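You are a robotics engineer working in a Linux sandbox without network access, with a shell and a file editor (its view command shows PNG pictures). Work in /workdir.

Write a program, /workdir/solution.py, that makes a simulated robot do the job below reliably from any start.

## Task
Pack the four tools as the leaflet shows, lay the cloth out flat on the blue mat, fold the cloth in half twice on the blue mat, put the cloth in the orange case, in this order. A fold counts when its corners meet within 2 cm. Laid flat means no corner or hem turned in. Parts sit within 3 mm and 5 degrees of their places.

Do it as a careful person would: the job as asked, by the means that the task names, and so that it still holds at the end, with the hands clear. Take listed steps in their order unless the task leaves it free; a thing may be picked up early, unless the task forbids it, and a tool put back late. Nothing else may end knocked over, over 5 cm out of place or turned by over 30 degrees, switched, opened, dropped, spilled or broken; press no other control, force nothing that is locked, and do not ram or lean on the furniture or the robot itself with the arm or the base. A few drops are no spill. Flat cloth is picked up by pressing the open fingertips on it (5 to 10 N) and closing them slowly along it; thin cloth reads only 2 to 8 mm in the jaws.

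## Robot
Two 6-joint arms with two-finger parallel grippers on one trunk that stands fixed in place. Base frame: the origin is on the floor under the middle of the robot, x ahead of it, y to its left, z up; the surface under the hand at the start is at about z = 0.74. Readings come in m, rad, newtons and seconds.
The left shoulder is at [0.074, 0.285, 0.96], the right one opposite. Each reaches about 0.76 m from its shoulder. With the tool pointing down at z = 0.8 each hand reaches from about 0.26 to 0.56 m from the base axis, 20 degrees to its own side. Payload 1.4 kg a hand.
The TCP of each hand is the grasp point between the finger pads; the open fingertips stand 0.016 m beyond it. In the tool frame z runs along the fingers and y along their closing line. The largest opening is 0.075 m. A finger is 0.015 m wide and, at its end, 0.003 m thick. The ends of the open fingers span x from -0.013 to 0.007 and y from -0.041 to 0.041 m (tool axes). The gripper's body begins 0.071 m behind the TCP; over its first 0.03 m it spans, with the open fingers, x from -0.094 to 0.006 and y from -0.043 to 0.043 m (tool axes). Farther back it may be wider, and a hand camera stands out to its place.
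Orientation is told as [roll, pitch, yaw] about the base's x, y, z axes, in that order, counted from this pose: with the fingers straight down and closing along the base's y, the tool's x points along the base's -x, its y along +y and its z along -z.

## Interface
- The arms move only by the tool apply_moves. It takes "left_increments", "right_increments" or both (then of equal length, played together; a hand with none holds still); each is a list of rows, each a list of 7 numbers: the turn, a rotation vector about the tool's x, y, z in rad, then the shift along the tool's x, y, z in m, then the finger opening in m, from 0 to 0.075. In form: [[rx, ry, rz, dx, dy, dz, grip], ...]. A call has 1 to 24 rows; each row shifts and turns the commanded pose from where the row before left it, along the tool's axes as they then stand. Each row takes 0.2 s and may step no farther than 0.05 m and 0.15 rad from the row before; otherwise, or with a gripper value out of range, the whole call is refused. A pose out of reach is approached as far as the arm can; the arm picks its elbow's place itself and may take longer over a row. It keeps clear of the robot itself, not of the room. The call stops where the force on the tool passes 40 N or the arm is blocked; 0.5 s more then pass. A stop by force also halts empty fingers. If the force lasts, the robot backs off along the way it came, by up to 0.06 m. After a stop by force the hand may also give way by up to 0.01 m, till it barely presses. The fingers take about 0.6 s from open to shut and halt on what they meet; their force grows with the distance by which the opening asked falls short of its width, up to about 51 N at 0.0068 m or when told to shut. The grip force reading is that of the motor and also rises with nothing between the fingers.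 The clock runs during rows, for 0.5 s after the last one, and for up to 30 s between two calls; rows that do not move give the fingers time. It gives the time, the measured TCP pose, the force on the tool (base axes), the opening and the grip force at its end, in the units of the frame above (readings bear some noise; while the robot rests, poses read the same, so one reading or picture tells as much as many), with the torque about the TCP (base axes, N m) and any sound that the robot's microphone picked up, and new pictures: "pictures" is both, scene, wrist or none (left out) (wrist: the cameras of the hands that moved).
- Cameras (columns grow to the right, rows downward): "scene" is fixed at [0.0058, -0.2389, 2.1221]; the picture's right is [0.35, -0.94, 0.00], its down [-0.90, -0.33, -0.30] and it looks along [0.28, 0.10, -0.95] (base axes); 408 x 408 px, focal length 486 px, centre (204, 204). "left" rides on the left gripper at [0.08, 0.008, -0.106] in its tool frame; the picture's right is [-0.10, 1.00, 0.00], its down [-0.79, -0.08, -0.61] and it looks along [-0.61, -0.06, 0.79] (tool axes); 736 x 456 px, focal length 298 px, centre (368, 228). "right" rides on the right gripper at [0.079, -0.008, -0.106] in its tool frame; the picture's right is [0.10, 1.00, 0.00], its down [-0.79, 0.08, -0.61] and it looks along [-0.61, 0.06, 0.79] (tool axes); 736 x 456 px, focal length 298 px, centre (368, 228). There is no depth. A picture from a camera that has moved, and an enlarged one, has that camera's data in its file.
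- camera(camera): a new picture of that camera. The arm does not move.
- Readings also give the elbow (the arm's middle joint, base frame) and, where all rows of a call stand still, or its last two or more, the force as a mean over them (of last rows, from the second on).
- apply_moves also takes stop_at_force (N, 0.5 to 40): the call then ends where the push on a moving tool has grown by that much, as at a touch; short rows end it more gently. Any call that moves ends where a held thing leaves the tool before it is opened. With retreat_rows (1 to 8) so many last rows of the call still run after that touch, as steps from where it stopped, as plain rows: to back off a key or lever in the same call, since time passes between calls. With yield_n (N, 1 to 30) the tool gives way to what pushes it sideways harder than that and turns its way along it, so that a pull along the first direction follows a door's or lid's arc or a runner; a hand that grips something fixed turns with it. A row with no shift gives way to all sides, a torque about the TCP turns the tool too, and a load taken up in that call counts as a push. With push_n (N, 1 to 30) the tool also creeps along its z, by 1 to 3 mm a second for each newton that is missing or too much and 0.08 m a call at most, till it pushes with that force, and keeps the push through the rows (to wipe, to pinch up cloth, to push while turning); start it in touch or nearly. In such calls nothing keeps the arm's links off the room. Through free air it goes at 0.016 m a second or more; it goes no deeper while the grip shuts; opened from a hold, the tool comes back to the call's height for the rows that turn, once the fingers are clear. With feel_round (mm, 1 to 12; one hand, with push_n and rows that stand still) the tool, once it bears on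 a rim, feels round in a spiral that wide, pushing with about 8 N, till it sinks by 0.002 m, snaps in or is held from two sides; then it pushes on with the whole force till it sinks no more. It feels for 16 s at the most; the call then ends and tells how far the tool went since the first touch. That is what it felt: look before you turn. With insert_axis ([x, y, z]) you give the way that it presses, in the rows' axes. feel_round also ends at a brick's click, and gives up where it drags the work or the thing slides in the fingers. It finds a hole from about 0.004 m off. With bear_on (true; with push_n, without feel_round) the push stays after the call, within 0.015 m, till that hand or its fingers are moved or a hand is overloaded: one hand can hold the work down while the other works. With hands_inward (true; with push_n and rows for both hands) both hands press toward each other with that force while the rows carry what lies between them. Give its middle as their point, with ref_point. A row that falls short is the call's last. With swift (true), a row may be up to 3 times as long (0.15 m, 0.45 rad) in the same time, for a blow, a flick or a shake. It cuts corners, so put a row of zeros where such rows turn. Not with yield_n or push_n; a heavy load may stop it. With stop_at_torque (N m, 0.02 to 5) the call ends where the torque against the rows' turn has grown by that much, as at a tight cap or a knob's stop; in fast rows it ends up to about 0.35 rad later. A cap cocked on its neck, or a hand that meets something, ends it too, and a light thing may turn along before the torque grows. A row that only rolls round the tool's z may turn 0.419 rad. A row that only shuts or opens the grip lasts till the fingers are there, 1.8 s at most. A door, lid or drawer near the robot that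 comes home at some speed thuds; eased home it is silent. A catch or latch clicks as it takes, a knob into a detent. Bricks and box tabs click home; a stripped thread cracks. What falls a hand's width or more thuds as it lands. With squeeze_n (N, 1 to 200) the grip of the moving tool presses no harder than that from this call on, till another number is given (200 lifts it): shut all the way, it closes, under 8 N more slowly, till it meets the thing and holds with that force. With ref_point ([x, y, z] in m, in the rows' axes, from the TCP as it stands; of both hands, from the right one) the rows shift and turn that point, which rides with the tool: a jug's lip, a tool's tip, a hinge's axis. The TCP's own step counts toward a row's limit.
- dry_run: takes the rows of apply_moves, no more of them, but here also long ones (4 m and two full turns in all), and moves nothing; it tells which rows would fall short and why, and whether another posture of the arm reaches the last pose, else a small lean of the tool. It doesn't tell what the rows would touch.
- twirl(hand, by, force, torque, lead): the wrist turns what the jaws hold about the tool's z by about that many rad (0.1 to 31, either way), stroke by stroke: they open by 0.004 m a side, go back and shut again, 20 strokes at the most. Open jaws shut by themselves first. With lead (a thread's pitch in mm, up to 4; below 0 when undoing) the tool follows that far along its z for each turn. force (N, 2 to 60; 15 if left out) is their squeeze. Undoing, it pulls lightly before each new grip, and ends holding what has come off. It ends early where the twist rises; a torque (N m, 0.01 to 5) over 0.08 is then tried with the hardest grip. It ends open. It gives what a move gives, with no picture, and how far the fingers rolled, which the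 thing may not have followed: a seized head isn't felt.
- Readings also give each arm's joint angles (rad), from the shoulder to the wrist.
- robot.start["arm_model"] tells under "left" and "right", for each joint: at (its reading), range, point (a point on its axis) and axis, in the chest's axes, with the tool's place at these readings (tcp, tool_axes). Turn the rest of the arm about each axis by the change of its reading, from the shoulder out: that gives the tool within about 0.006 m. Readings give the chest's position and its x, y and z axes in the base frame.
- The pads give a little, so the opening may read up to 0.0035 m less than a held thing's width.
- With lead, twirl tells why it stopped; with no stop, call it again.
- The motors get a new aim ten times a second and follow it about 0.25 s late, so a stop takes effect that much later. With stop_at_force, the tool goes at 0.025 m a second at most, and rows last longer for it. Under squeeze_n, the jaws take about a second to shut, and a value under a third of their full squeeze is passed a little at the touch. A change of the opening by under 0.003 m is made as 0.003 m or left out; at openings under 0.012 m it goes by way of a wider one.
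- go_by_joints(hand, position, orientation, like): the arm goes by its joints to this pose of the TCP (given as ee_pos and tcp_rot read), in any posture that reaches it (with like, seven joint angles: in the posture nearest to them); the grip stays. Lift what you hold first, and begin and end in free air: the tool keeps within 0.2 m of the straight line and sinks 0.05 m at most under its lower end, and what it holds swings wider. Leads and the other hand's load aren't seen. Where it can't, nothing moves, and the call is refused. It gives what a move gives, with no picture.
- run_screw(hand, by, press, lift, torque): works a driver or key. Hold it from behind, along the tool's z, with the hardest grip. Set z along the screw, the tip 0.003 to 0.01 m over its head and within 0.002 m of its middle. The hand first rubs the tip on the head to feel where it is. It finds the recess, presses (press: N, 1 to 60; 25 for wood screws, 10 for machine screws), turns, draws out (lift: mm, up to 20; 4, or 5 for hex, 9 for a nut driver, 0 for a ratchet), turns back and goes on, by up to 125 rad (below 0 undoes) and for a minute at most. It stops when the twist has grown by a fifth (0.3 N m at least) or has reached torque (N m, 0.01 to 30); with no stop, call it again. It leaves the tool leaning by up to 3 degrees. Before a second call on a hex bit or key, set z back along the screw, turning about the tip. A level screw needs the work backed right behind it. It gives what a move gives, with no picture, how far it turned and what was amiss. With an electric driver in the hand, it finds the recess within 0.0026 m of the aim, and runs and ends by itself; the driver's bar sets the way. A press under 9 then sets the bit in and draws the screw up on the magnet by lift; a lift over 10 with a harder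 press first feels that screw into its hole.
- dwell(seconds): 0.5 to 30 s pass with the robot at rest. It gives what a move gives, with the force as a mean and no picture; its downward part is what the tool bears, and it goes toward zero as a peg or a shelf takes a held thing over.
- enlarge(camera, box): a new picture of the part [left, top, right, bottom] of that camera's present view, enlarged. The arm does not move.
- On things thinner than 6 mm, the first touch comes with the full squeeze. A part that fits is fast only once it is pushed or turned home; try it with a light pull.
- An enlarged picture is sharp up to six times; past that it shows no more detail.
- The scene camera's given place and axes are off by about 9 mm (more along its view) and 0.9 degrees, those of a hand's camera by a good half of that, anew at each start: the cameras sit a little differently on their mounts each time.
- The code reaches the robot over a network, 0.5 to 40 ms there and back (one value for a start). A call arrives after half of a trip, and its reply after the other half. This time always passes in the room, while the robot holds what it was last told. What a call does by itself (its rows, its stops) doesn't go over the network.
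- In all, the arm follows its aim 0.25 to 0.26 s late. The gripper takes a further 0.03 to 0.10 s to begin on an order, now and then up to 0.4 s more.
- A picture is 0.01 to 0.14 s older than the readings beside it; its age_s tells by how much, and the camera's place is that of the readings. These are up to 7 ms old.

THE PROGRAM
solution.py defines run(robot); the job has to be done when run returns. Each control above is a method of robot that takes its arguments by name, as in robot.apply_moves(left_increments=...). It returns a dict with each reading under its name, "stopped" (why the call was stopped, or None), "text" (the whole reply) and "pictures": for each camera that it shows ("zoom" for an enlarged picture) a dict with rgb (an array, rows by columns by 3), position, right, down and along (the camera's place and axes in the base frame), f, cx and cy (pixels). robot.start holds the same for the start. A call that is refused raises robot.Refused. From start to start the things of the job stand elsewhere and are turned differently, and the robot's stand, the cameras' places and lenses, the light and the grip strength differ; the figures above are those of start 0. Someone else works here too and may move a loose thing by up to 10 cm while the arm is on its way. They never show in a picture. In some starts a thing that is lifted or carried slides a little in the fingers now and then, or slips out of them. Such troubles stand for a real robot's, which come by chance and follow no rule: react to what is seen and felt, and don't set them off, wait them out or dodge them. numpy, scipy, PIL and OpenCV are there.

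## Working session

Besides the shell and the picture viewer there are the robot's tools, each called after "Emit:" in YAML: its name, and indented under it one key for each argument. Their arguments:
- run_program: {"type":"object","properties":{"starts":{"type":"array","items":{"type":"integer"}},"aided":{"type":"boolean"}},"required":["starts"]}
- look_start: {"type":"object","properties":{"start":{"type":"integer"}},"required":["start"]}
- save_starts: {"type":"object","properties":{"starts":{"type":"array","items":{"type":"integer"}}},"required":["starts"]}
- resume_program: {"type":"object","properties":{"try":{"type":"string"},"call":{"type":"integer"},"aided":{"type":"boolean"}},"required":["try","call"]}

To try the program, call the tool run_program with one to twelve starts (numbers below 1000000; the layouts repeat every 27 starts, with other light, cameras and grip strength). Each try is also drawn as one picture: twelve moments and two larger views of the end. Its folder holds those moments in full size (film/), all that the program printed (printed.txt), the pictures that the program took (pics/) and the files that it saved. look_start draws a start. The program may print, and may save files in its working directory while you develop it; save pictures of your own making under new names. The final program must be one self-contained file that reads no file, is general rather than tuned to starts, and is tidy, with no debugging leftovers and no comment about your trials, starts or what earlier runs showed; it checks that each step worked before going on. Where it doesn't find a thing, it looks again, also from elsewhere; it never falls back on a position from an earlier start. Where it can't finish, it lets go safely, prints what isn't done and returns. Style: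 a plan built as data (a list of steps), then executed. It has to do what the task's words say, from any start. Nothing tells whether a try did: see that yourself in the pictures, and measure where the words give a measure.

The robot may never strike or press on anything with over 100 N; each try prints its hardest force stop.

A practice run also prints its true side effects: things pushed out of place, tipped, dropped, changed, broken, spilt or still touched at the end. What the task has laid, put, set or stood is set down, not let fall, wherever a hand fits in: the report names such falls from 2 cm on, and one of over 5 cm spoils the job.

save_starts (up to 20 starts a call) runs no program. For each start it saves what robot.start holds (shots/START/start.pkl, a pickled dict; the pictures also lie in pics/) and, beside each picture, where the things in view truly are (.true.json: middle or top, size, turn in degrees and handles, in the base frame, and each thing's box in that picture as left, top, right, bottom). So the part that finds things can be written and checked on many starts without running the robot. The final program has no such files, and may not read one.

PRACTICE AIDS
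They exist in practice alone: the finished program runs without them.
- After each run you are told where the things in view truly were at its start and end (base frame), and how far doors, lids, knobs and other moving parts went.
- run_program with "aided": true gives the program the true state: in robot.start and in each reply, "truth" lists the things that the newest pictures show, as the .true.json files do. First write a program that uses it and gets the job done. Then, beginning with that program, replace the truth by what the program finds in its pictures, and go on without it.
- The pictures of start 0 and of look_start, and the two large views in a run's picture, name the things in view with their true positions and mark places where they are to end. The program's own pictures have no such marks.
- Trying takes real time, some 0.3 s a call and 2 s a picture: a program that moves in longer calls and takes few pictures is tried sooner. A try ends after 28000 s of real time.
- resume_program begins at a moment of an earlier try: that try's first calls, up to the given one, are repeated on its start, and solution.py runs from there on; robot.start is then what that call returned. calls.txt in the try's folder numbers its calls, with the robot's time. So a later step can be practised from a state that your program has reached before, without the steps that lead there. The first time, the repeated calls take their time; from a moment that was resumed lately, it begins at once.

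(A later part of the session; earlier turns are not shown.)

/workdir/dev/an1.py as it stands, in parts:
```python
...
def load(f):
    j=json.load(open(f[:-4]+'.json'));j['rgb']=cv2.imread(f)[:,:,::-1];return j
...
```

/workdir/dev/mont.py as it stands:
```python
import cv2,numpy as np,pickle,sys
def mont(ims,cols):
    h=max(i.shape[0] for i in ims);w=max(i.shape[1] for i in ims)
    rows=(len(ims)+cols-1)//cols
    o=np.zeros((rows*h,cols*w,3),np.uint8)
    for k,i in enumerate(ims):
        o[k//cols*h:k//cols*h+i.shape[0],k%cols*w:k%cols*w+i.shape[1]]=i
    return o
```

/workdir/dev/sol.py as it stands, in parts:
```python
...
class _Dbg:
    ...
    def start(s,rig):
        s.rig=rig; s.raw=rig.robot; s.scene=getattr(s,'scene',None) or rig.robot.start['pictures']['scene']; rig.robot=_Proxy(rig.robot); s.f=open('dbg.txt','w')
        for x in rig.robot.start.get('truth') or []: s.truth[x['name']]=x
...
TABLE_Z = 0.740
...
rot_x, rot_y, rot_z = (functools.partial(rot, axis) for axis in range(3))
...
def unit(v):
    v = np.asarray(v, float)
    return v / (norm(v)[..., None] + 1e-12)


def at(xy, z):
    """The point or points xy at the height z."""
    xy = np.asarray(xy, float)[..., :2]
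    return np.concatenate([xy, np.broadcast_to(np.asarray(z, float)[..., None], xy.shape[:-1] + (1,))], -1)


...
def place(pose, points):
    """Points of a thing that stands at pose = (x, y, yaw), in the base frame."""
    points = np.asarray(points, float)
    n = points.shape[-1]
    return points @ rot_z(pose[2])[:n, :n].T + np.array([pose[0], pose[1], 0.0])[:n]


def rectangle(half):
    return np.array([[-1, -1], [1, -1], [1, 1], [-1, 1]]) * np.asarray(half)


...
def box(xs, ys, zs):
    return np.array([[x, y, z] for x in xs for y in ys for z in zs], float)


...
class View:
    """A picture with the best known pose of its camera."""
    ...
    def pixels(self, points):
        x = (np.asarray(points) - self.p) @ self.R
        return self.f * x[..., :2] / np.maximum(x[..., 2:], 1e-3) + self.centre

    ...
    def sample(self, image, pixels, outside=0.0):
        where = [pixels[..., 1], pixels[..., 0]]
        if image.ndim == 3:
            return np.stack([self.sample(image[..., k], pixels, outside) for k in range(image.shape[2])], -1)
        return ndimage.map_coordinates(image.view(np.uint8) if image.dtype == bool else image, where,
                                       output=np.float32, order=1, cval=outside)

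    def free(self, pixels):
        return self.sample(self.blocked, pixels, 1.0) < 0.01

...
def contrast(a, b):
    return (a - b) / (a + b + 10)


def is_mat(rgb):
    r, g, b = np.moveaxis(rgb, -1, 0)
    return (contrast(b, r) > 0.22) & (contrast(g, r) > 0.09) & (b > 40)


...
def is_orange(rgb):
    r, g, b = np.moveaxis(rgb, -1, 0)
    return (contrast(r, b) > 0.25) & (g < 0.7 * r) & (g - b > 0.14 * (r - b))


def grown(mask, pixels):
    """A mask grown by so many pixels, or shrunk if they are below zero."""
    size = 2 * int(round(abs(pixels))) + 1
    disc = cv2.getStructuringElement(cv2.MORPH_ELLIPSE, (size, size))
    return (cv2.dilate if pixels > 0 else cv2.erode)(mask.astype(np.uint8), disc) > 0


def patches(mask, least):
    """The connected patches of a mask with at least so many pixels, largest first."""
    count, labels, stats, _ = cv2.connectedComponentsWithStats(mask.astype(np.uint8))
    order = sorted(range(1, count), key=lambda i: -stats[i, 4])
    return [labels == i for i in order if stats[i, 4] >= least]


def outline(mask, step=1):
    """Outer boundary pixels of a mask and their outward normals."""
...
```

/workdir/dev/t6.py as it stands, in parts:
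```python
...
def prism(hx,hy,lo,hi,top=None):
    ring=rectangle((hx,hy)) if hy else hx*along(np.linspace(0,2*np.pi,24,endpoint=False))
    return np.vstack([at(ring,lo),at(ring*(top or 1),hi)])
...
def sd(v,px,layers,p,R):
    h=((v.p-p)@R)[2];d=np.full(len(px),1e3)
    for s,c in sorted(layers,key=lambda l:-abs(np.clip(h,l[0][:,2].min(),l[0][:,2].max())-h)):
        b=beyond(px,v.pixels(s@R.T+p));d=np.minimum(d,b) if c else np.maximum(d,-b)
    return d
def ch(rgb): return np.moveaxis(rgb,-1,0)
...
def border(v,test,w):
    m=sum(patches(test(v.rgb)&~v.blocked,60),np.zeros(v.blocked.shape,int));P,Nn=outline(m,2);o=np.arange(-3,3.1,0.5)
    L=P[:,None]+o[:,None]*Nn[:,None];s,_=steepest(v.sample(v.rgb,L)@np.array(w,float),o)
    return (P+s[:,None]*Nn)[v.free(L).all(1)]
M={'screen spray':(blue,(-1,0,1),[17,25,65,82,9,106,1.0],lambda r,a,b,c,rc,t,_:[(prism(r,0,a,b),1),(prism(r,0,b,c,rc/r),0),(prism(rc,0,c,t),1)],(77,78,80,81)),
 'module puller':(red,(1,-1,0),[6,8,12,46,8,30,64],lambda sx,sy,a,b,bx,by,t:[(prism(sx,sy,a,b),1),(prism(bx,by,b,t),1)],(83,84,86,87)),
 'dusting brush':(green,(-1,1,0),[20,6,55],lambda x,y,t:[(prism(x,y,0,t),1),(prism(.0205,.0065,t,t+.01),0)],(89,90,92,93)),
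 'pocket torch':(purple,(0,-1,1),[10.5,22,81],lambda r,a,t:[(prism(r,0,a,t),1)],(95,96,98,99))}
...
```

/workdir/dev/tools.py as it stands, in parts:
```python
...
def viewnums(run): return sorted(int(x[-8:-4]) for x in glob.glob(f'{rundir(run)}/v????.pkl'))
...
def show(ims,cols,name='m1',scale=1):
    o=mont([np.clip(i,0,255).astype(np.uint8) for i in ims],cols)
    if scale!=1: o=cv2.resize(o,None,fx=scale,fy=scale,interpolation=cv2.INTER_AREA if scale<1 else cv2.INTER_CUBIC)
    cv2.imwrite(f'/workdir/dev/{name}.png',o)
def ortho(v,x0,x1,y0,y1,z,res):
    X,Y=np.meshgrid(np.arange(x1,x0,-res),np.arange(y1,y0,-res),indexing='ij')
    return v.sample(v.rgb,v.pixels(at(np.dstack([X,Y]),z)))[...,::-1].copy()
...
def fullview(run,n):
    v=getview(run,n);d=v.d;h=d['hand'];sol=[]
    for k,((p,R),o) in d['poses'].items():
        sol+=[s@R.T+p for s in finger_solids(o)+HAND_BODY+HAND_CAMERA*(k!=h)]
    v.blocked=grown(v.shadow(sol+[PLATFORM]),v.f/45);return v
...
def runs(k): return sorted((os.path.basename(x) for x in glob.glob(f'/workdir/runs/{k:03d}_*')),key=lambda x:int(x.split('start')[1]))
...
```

View /workdir/dev/m1.png

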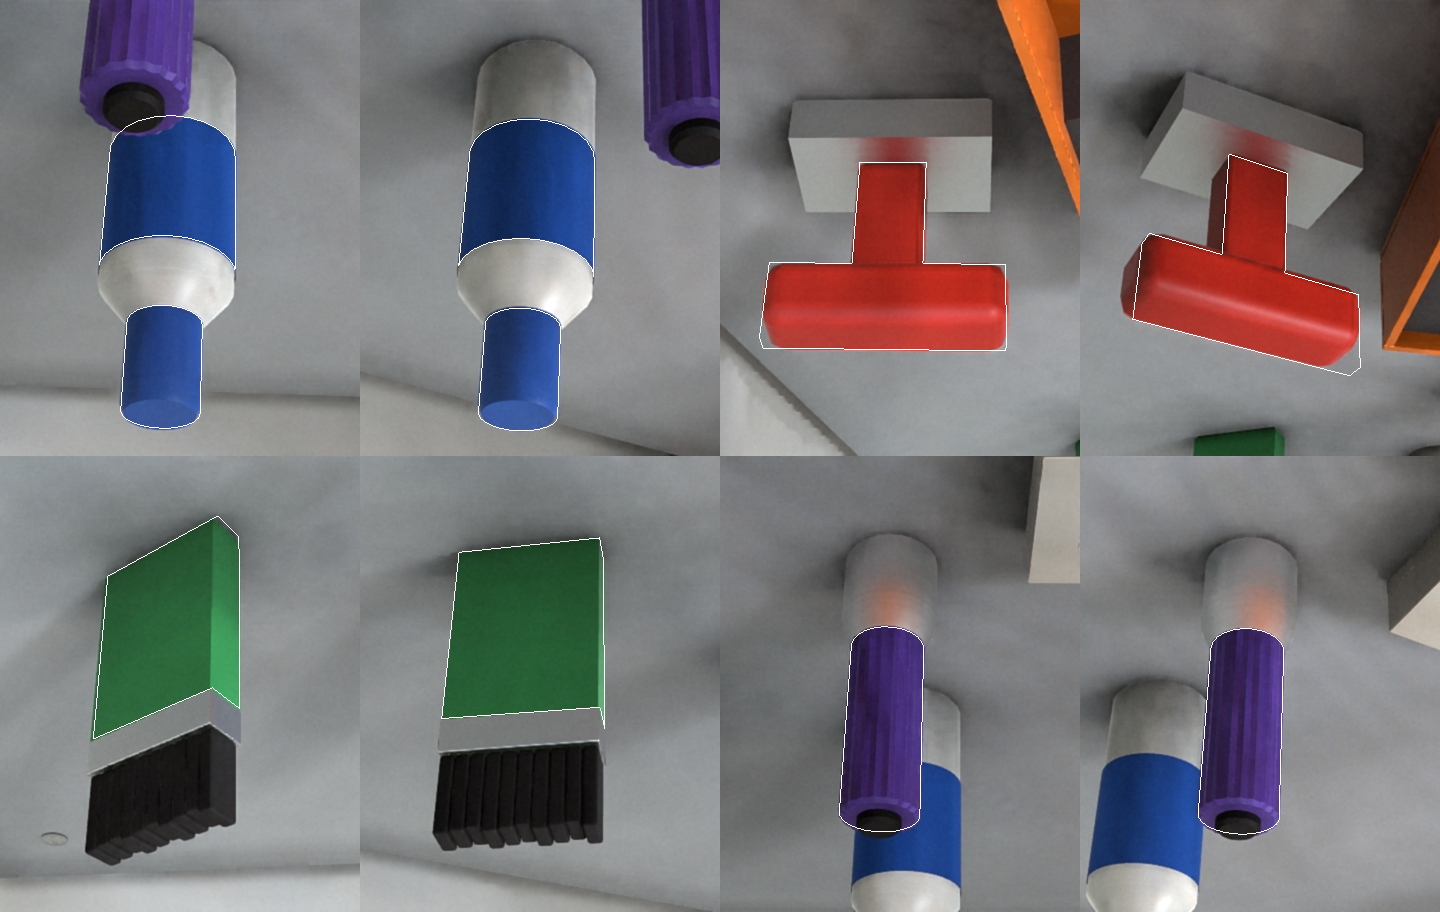

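```bash
cd /workdir/dev; python - <<'E'
from t6 import *
ball=unit(box(*[(-1,0,1)]*3))
M['module puller']=(red,(1,-1,0),[6,8,12,46,8,30,64],lambda sx,sy,a,b,bx,by,t:[(prism(sx,sy,a,b),1),((prism(bx-.004,by-.004,b+.004,t-.004)[:,None]+.004*ball).reshape(-1,3),1)],(83,84,86,87))
M['pocket torch']=(purple,(0,-1,1),[10.5,22,81],lambda r,a,t:[(prism(r,0,a,t),1)],(95,96,98,99))
for name,(test,w,x0,mk,ns) in M.items():
    V=[fullview('007_start23',n) for n in ns];T=V[0].d['truth'][name];t0=np.r_[np.array(T['centre'][:2])*1000,T['yaw']]
    f=lambda x,v,b:sd(v,b,mk(*x[3:]/1000),at(x[:2]/1000,TABLE_Z),rot_z(np.radians(x[2])))
    x=np.r_[t0,x0];B=[border(v,test,w) for v in V];B=[b[np.abs(f(x,v,b))<v.f/40] for v,b in zip(V,B)]
    W=np.r_[100,100,1,[0.1]*len(x0)]
    for sc in (4,1.5):
      g=lambda x:np.concatenate([f(x,v,b) for v,b in zip(V,B)])
      x=optimize.least_squares(lambda x:np.r_[np.sign(g(x))*sc*np.sqrt(np.log1p((g(x)/sc)**2)),(x-np.r_[t0,x0])*W],x).x
    print(name,x[:3]-t0,x[3:],[np.median(np.abs(f(x,v,b))).round(2) for v,b in zip(V,B)])
c=np.array([0.325,-0.325]);ims=[]
for n in (30,32,34,36):
    v=fullview('007_start23',n);res=0.0003
    im=ortho(v,c[0]+0.05,c[0]+0.155,c[1]-0.12,c[1]+0.12,0.772,res)*2.2
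    for k in range(-12,13,1): cv2.line(im,(int((0.12-k/100)/res),0),(int((0.12-k/100)/res),8+8*(k%5==0)),(255,255,255))
    for k in range(5,16): cv2.line(im,(0,int((0.155-k/100)/res)),(8+8*(k%5==0),int((0.155-k/100)/res)),(255,255,255))
    ims.append(im);print(v.p)
show(ims,2)
E
```

```text
screen spray [ 0.034 -0.04  -0.993] [ 17.271  29.583  67.556  81.98    9.38  105.499   1.   ] [0.42, 0.67, 0.52, 1.4]
module puller [-0.01  -0.022 -0.496] [ 5.602  8.541 14.403 46.908  9.512 29.502 64.04 ] [0.63, 0.96, 0.54, 1.72]
dusting brush [ 0.014 -0.075 -0.368] [20.004  5.914 57.575] [0.91, 3.67, 0.62, 0.5]
pocket torch [ 0.013 -0.055 -3.739] [ 9.797 29.587 79.419] [1.09, 8.57, 0.6, 0.71]
[ 0.422 -0.331  0.976]
[ 0.343 -0.328  0.955]
[ 0.372 -0.276  0.983]
[ 0.381 -0.379  0.981]
```

View /workdir/dev/m1.png

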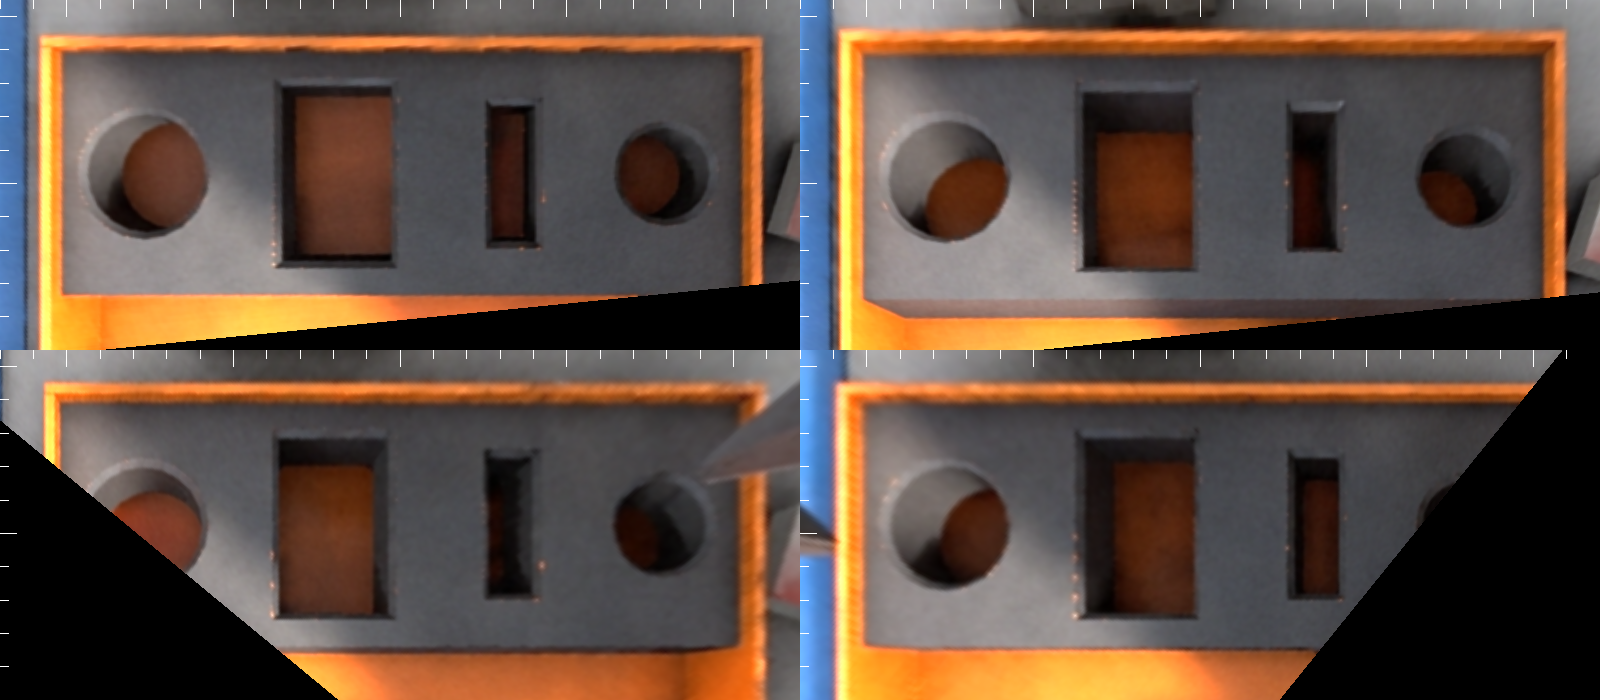

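```bash
cd /workdir/dev; python - <<'E'
from t6 import *
loose={'screen spray':lambda r,g,b:(contrast(b,r)>0.2)&(g>r),'module puller':lambda r,g,b:contrast(r,g)>0.25,'dusting brush':lambda r,g,b:contrast(g,r)>0.12,'pocket torch':lambda r,g,b:(contrast(b,g)>0.12)&(r>g),'service case':lambda r,g,b:contrast(r,b)>0.2,'blue mat':None}
S={k:[] for k in loose}
for n in range(30):
    st=pickle.load(open(f'/workdir/shots/{n}/start.pkl','rb'));v=View(st['pictures']['right']);T={t['name']:t for t in json.load(open(f'/workdir/shots/{n}/pics/000_right.true.json'))['things']}
    for k,f in loose.items():
        if k=='blue mat': m=grown(is_mat(v.rgb),-5);px=v.rgb[m]
        elif k in T and 'box' in T[k]:
            l,t,r,b=np.maximum(T[k]['box'],0);sub=v.rgb[t:b+1,l:r+1]
            if sub.size<100: continue
            px=sub[grown(f(*ch(sub)),-2)]
        else: continue
        if len(px)>25: 
            r,g,b=ch(px);S[k].append(np.r_[np.median(px.max(1)),[np.median(x) for x in(contrast(r,g),contrast(g,b),contrast(b,r),(g-b)/(np.abs(r-b)+1))]])
for k,s in S.items():
    s=np.array(s);print(k,len(s),'max rg gb br hue');print(np.percentile(s,[0,15,50,85,100],axis=0).T.round(2).tolist())
E
```

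```text
screen spray 21 max rg gb br hue
[[65.74, 75.09, 91.65, 102.84, 107.15], [-0.32, -0.3, -0.28, -0.26, -0.23], [-0.33, -0.32, -0.3, -0.29, -0.29], [0.49, 0.51, 0.54, 0.57, 0.59], [-0.68, -0.67, -0.66, -0.65, -0.64]]
module puller 22 max rg gb br hue
[[58.82, 75.4, 110.68, 131.5, 147.12], [0.45, 0.48, 0.49, 0.51, 0.52], [0.03, 0.05, 0.06, 0.07, 0.08], [-0.58, -0.56, -0.54, -0.52, -0.48], [0.03, 0.05, 0.05, 0.06, 0.07]]
dusting brush 17 max rg gb br hue
[[40.86, 52.05, 65.9, 82.83, 101.33], [-0.39, -0.38, -0.35, -0.32, -0.27], [0.19, 0.2, 0.24, 0.26, 0.28], [0.07, 0.1, 0.12, 0.15, 0.19], [1.66, 1.96, 2.49, 3.42, 4.27]]
pocket torch 21 max rg gb br hue
[[48.06, 61.81, 72.76, 88.93, 107.29], [0.1, 0.12, 0.14, 0.16, 0.18], [-0.4, -0.38, -0.37, -0.35, -0.34], [0.19, 0.22, 0.23, 0.28, 0.31], [-1.51, -1.4, -1.34, -1.24, -1.19]]
service case 30 max rg gb br hue
[[106.92, 113.95, 129.71, 148.0, 182.34], [0.26, 0.27, 0.28, 0.29, 0.31], [0.24, 0.27, 0.3, 0.32, 0.38], [-0.62, -0.56, -0.54, -0.51, -0.47], [0.34, 0.35, 0.36, 0.37, 0.38]]
blue mat 30 max rg gb br hue
[[95.8, 107.64, 128.57, 143.84, 163.49], [-0.26, -0.24, -0.22, -0.2, -0.2], [-0.25, -0.22, -0.2, -0.19, -0.18], [0.37, 0.37, 0.4, 0.43, 0.47], [-0.61, -0.59, -0.57, -0.56, -0.55]]
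```

```bash
cd /workdir/dev; python - <<'E'
from tools import *
ims=[]
def face(v,l,res=0.001):
    Y,S=np.meshgrid(np.arange(0.25,-0.25,-res),np.arange(0.32,-0.04,-res))
    P=place([*l['centre'][:2],np.radians(l['yaw']+90)],np.dstack([-0.0965+S*np.sin(0.4),Y,TABLE_Z+S*np.cos(0.4)]))
    px=v.pixels(P);return v.sample(v.rgb,px)[...,::-1].copy(),(v.free(px)&(np.abs(Y)<.21)&(S>0)&(S<.28)).sum()/(420*280)
for r in runs(21)[:6]+runs(11)[:3]:
    best=[]
    for n in viewnums(r)[:16]:
        v=fullview(r,n);l=v.d['truth'].get('case leaflet')
        if l: im,s=face(v,l);best.append((s,n,im,l))
    if best:
        s,n,im,l=max(best,key=lambda b:b[0]);print(r,n,round(s,2),l['centre'],l['yaw'],l['size']);im=im*1.3;cv2.rectangle(im,(40,40),(460,320),(0,255,0));ims.append(im)
show(ims[:6],3)
E
```

```text
021_start0 28 0.52 [0.749, -0.03, 0.873] -90.0 [0.42, 0.193, 0.265]
021_start1 28 0.59 [0.731, 0.053, 0.873] -90.0 [0.42, 0.193, 0.265]
021_start4 13 0.58 [0.769, -0.08, 0.873] -90.0 [0.42, 0.193, 0.265]
021_start5 5 0.45 [0.714, 0.059, 0.873] -90.0 [0.42, 0.193, 0.265]
021_start7 7 0.62 [0.688, 0.121, 0.873] -83.0 [0.42, 0.193, 0.265]
021_start8 13 0.6 [0.715, -0.091, 0.873] -92.0 [0.42, 0.193, 0.265]
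011_start2 28 0.57 [0.773, -0.053, 0.873] -89.0 [0.42, 0.193, 0.265]
011_start3 30 0.58 [0.704, 0.135, 0.873] -89.0 [0.42, 0.193, 0.265]
011_start9 15 0.63 [0.701, 0.152, 0.873] -91.0 [0.42, 0.193, 0.265]
```

View /workdir/dev/m1.png

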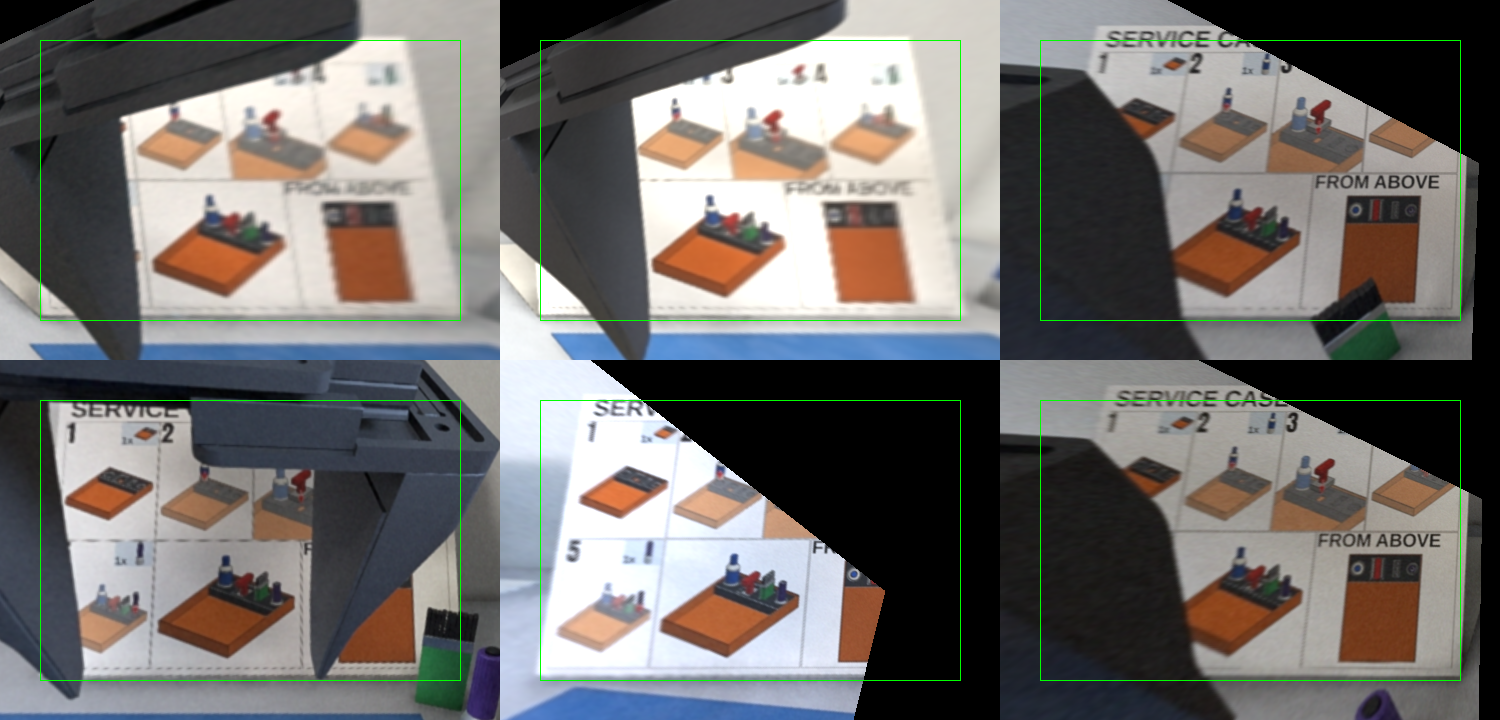

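```bash
cd /workdir/dev; python - <<'E'
from tools import *
for r,n in (('021_start0',28),('021_start8',13),('021_start1',28),('011_start2',28),('021_start5',5),('021_start7',7)):
    v=fullview(r,n);l=v.d['truth']['case leaflet'];res=0.001;a=0.611
    Y,S=np.meshgrid(np.arange(0.25,-0.25,-res),np.arange(0.34,0,-res))
    P=place([*l['centre'][:2],np.radians(l['yaw']+90)],np.dstack([-0.0965+S*np.sin(a),Y,TABLE_Z+S*np.cos(a)]))
    px=v.pixels(P);m=is_orange(v.sample(v.rgb,px))&v.free(px);o=[]
    for p in patches(m,1500):
        c=cv2.approxPolyDP(cv2.convexHull(outline(p)[0].astype(np.int32)),6,True)[:,0];o.append(np.c_[250-c[:,0],340-c[:,1]].tolist())
    print(r,str(o).replace(' ',''))
E
```

```text
021_start0 [[[-176,93],[-164,22],[-99,22],[-109,95]],[[84,56],[35,96],[-52,79],[17,27]]]
021_start8 [[[-82,89],[-158,89],[-161,17],[-88,17]],[[-33,70],[26,24],[62,90],[-30,81]]]
021_start1 [[[-176,95],[-165,20],[-98,20],[-110,97]],[[83,49],[80,66],[36,97],[-52,79],[19,26]]]
011_start2 [[[-176,93],[-164,22],[-99,22],[-112,95]],[[82,51],[81,62],[35,94],[-51,79],[17,27]]]
021_start5 [[[94,53],[48,97],[-41,85],[-37,70],[22,25]],[[-165,95],[-165,20],[-91,19],[-107,50],[-151,94]],[[204,199],[187,216],[116,214],[159,175],[202,191]]]
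021_start7 [[[99,54],[58,95],[-35,83],[-32,72],[27,26]],[[-120,95],[-126,90],[-115,19],[-88,19],[-83,95]],[[220,194],[196,220],[133,211],[174,176]]]
```

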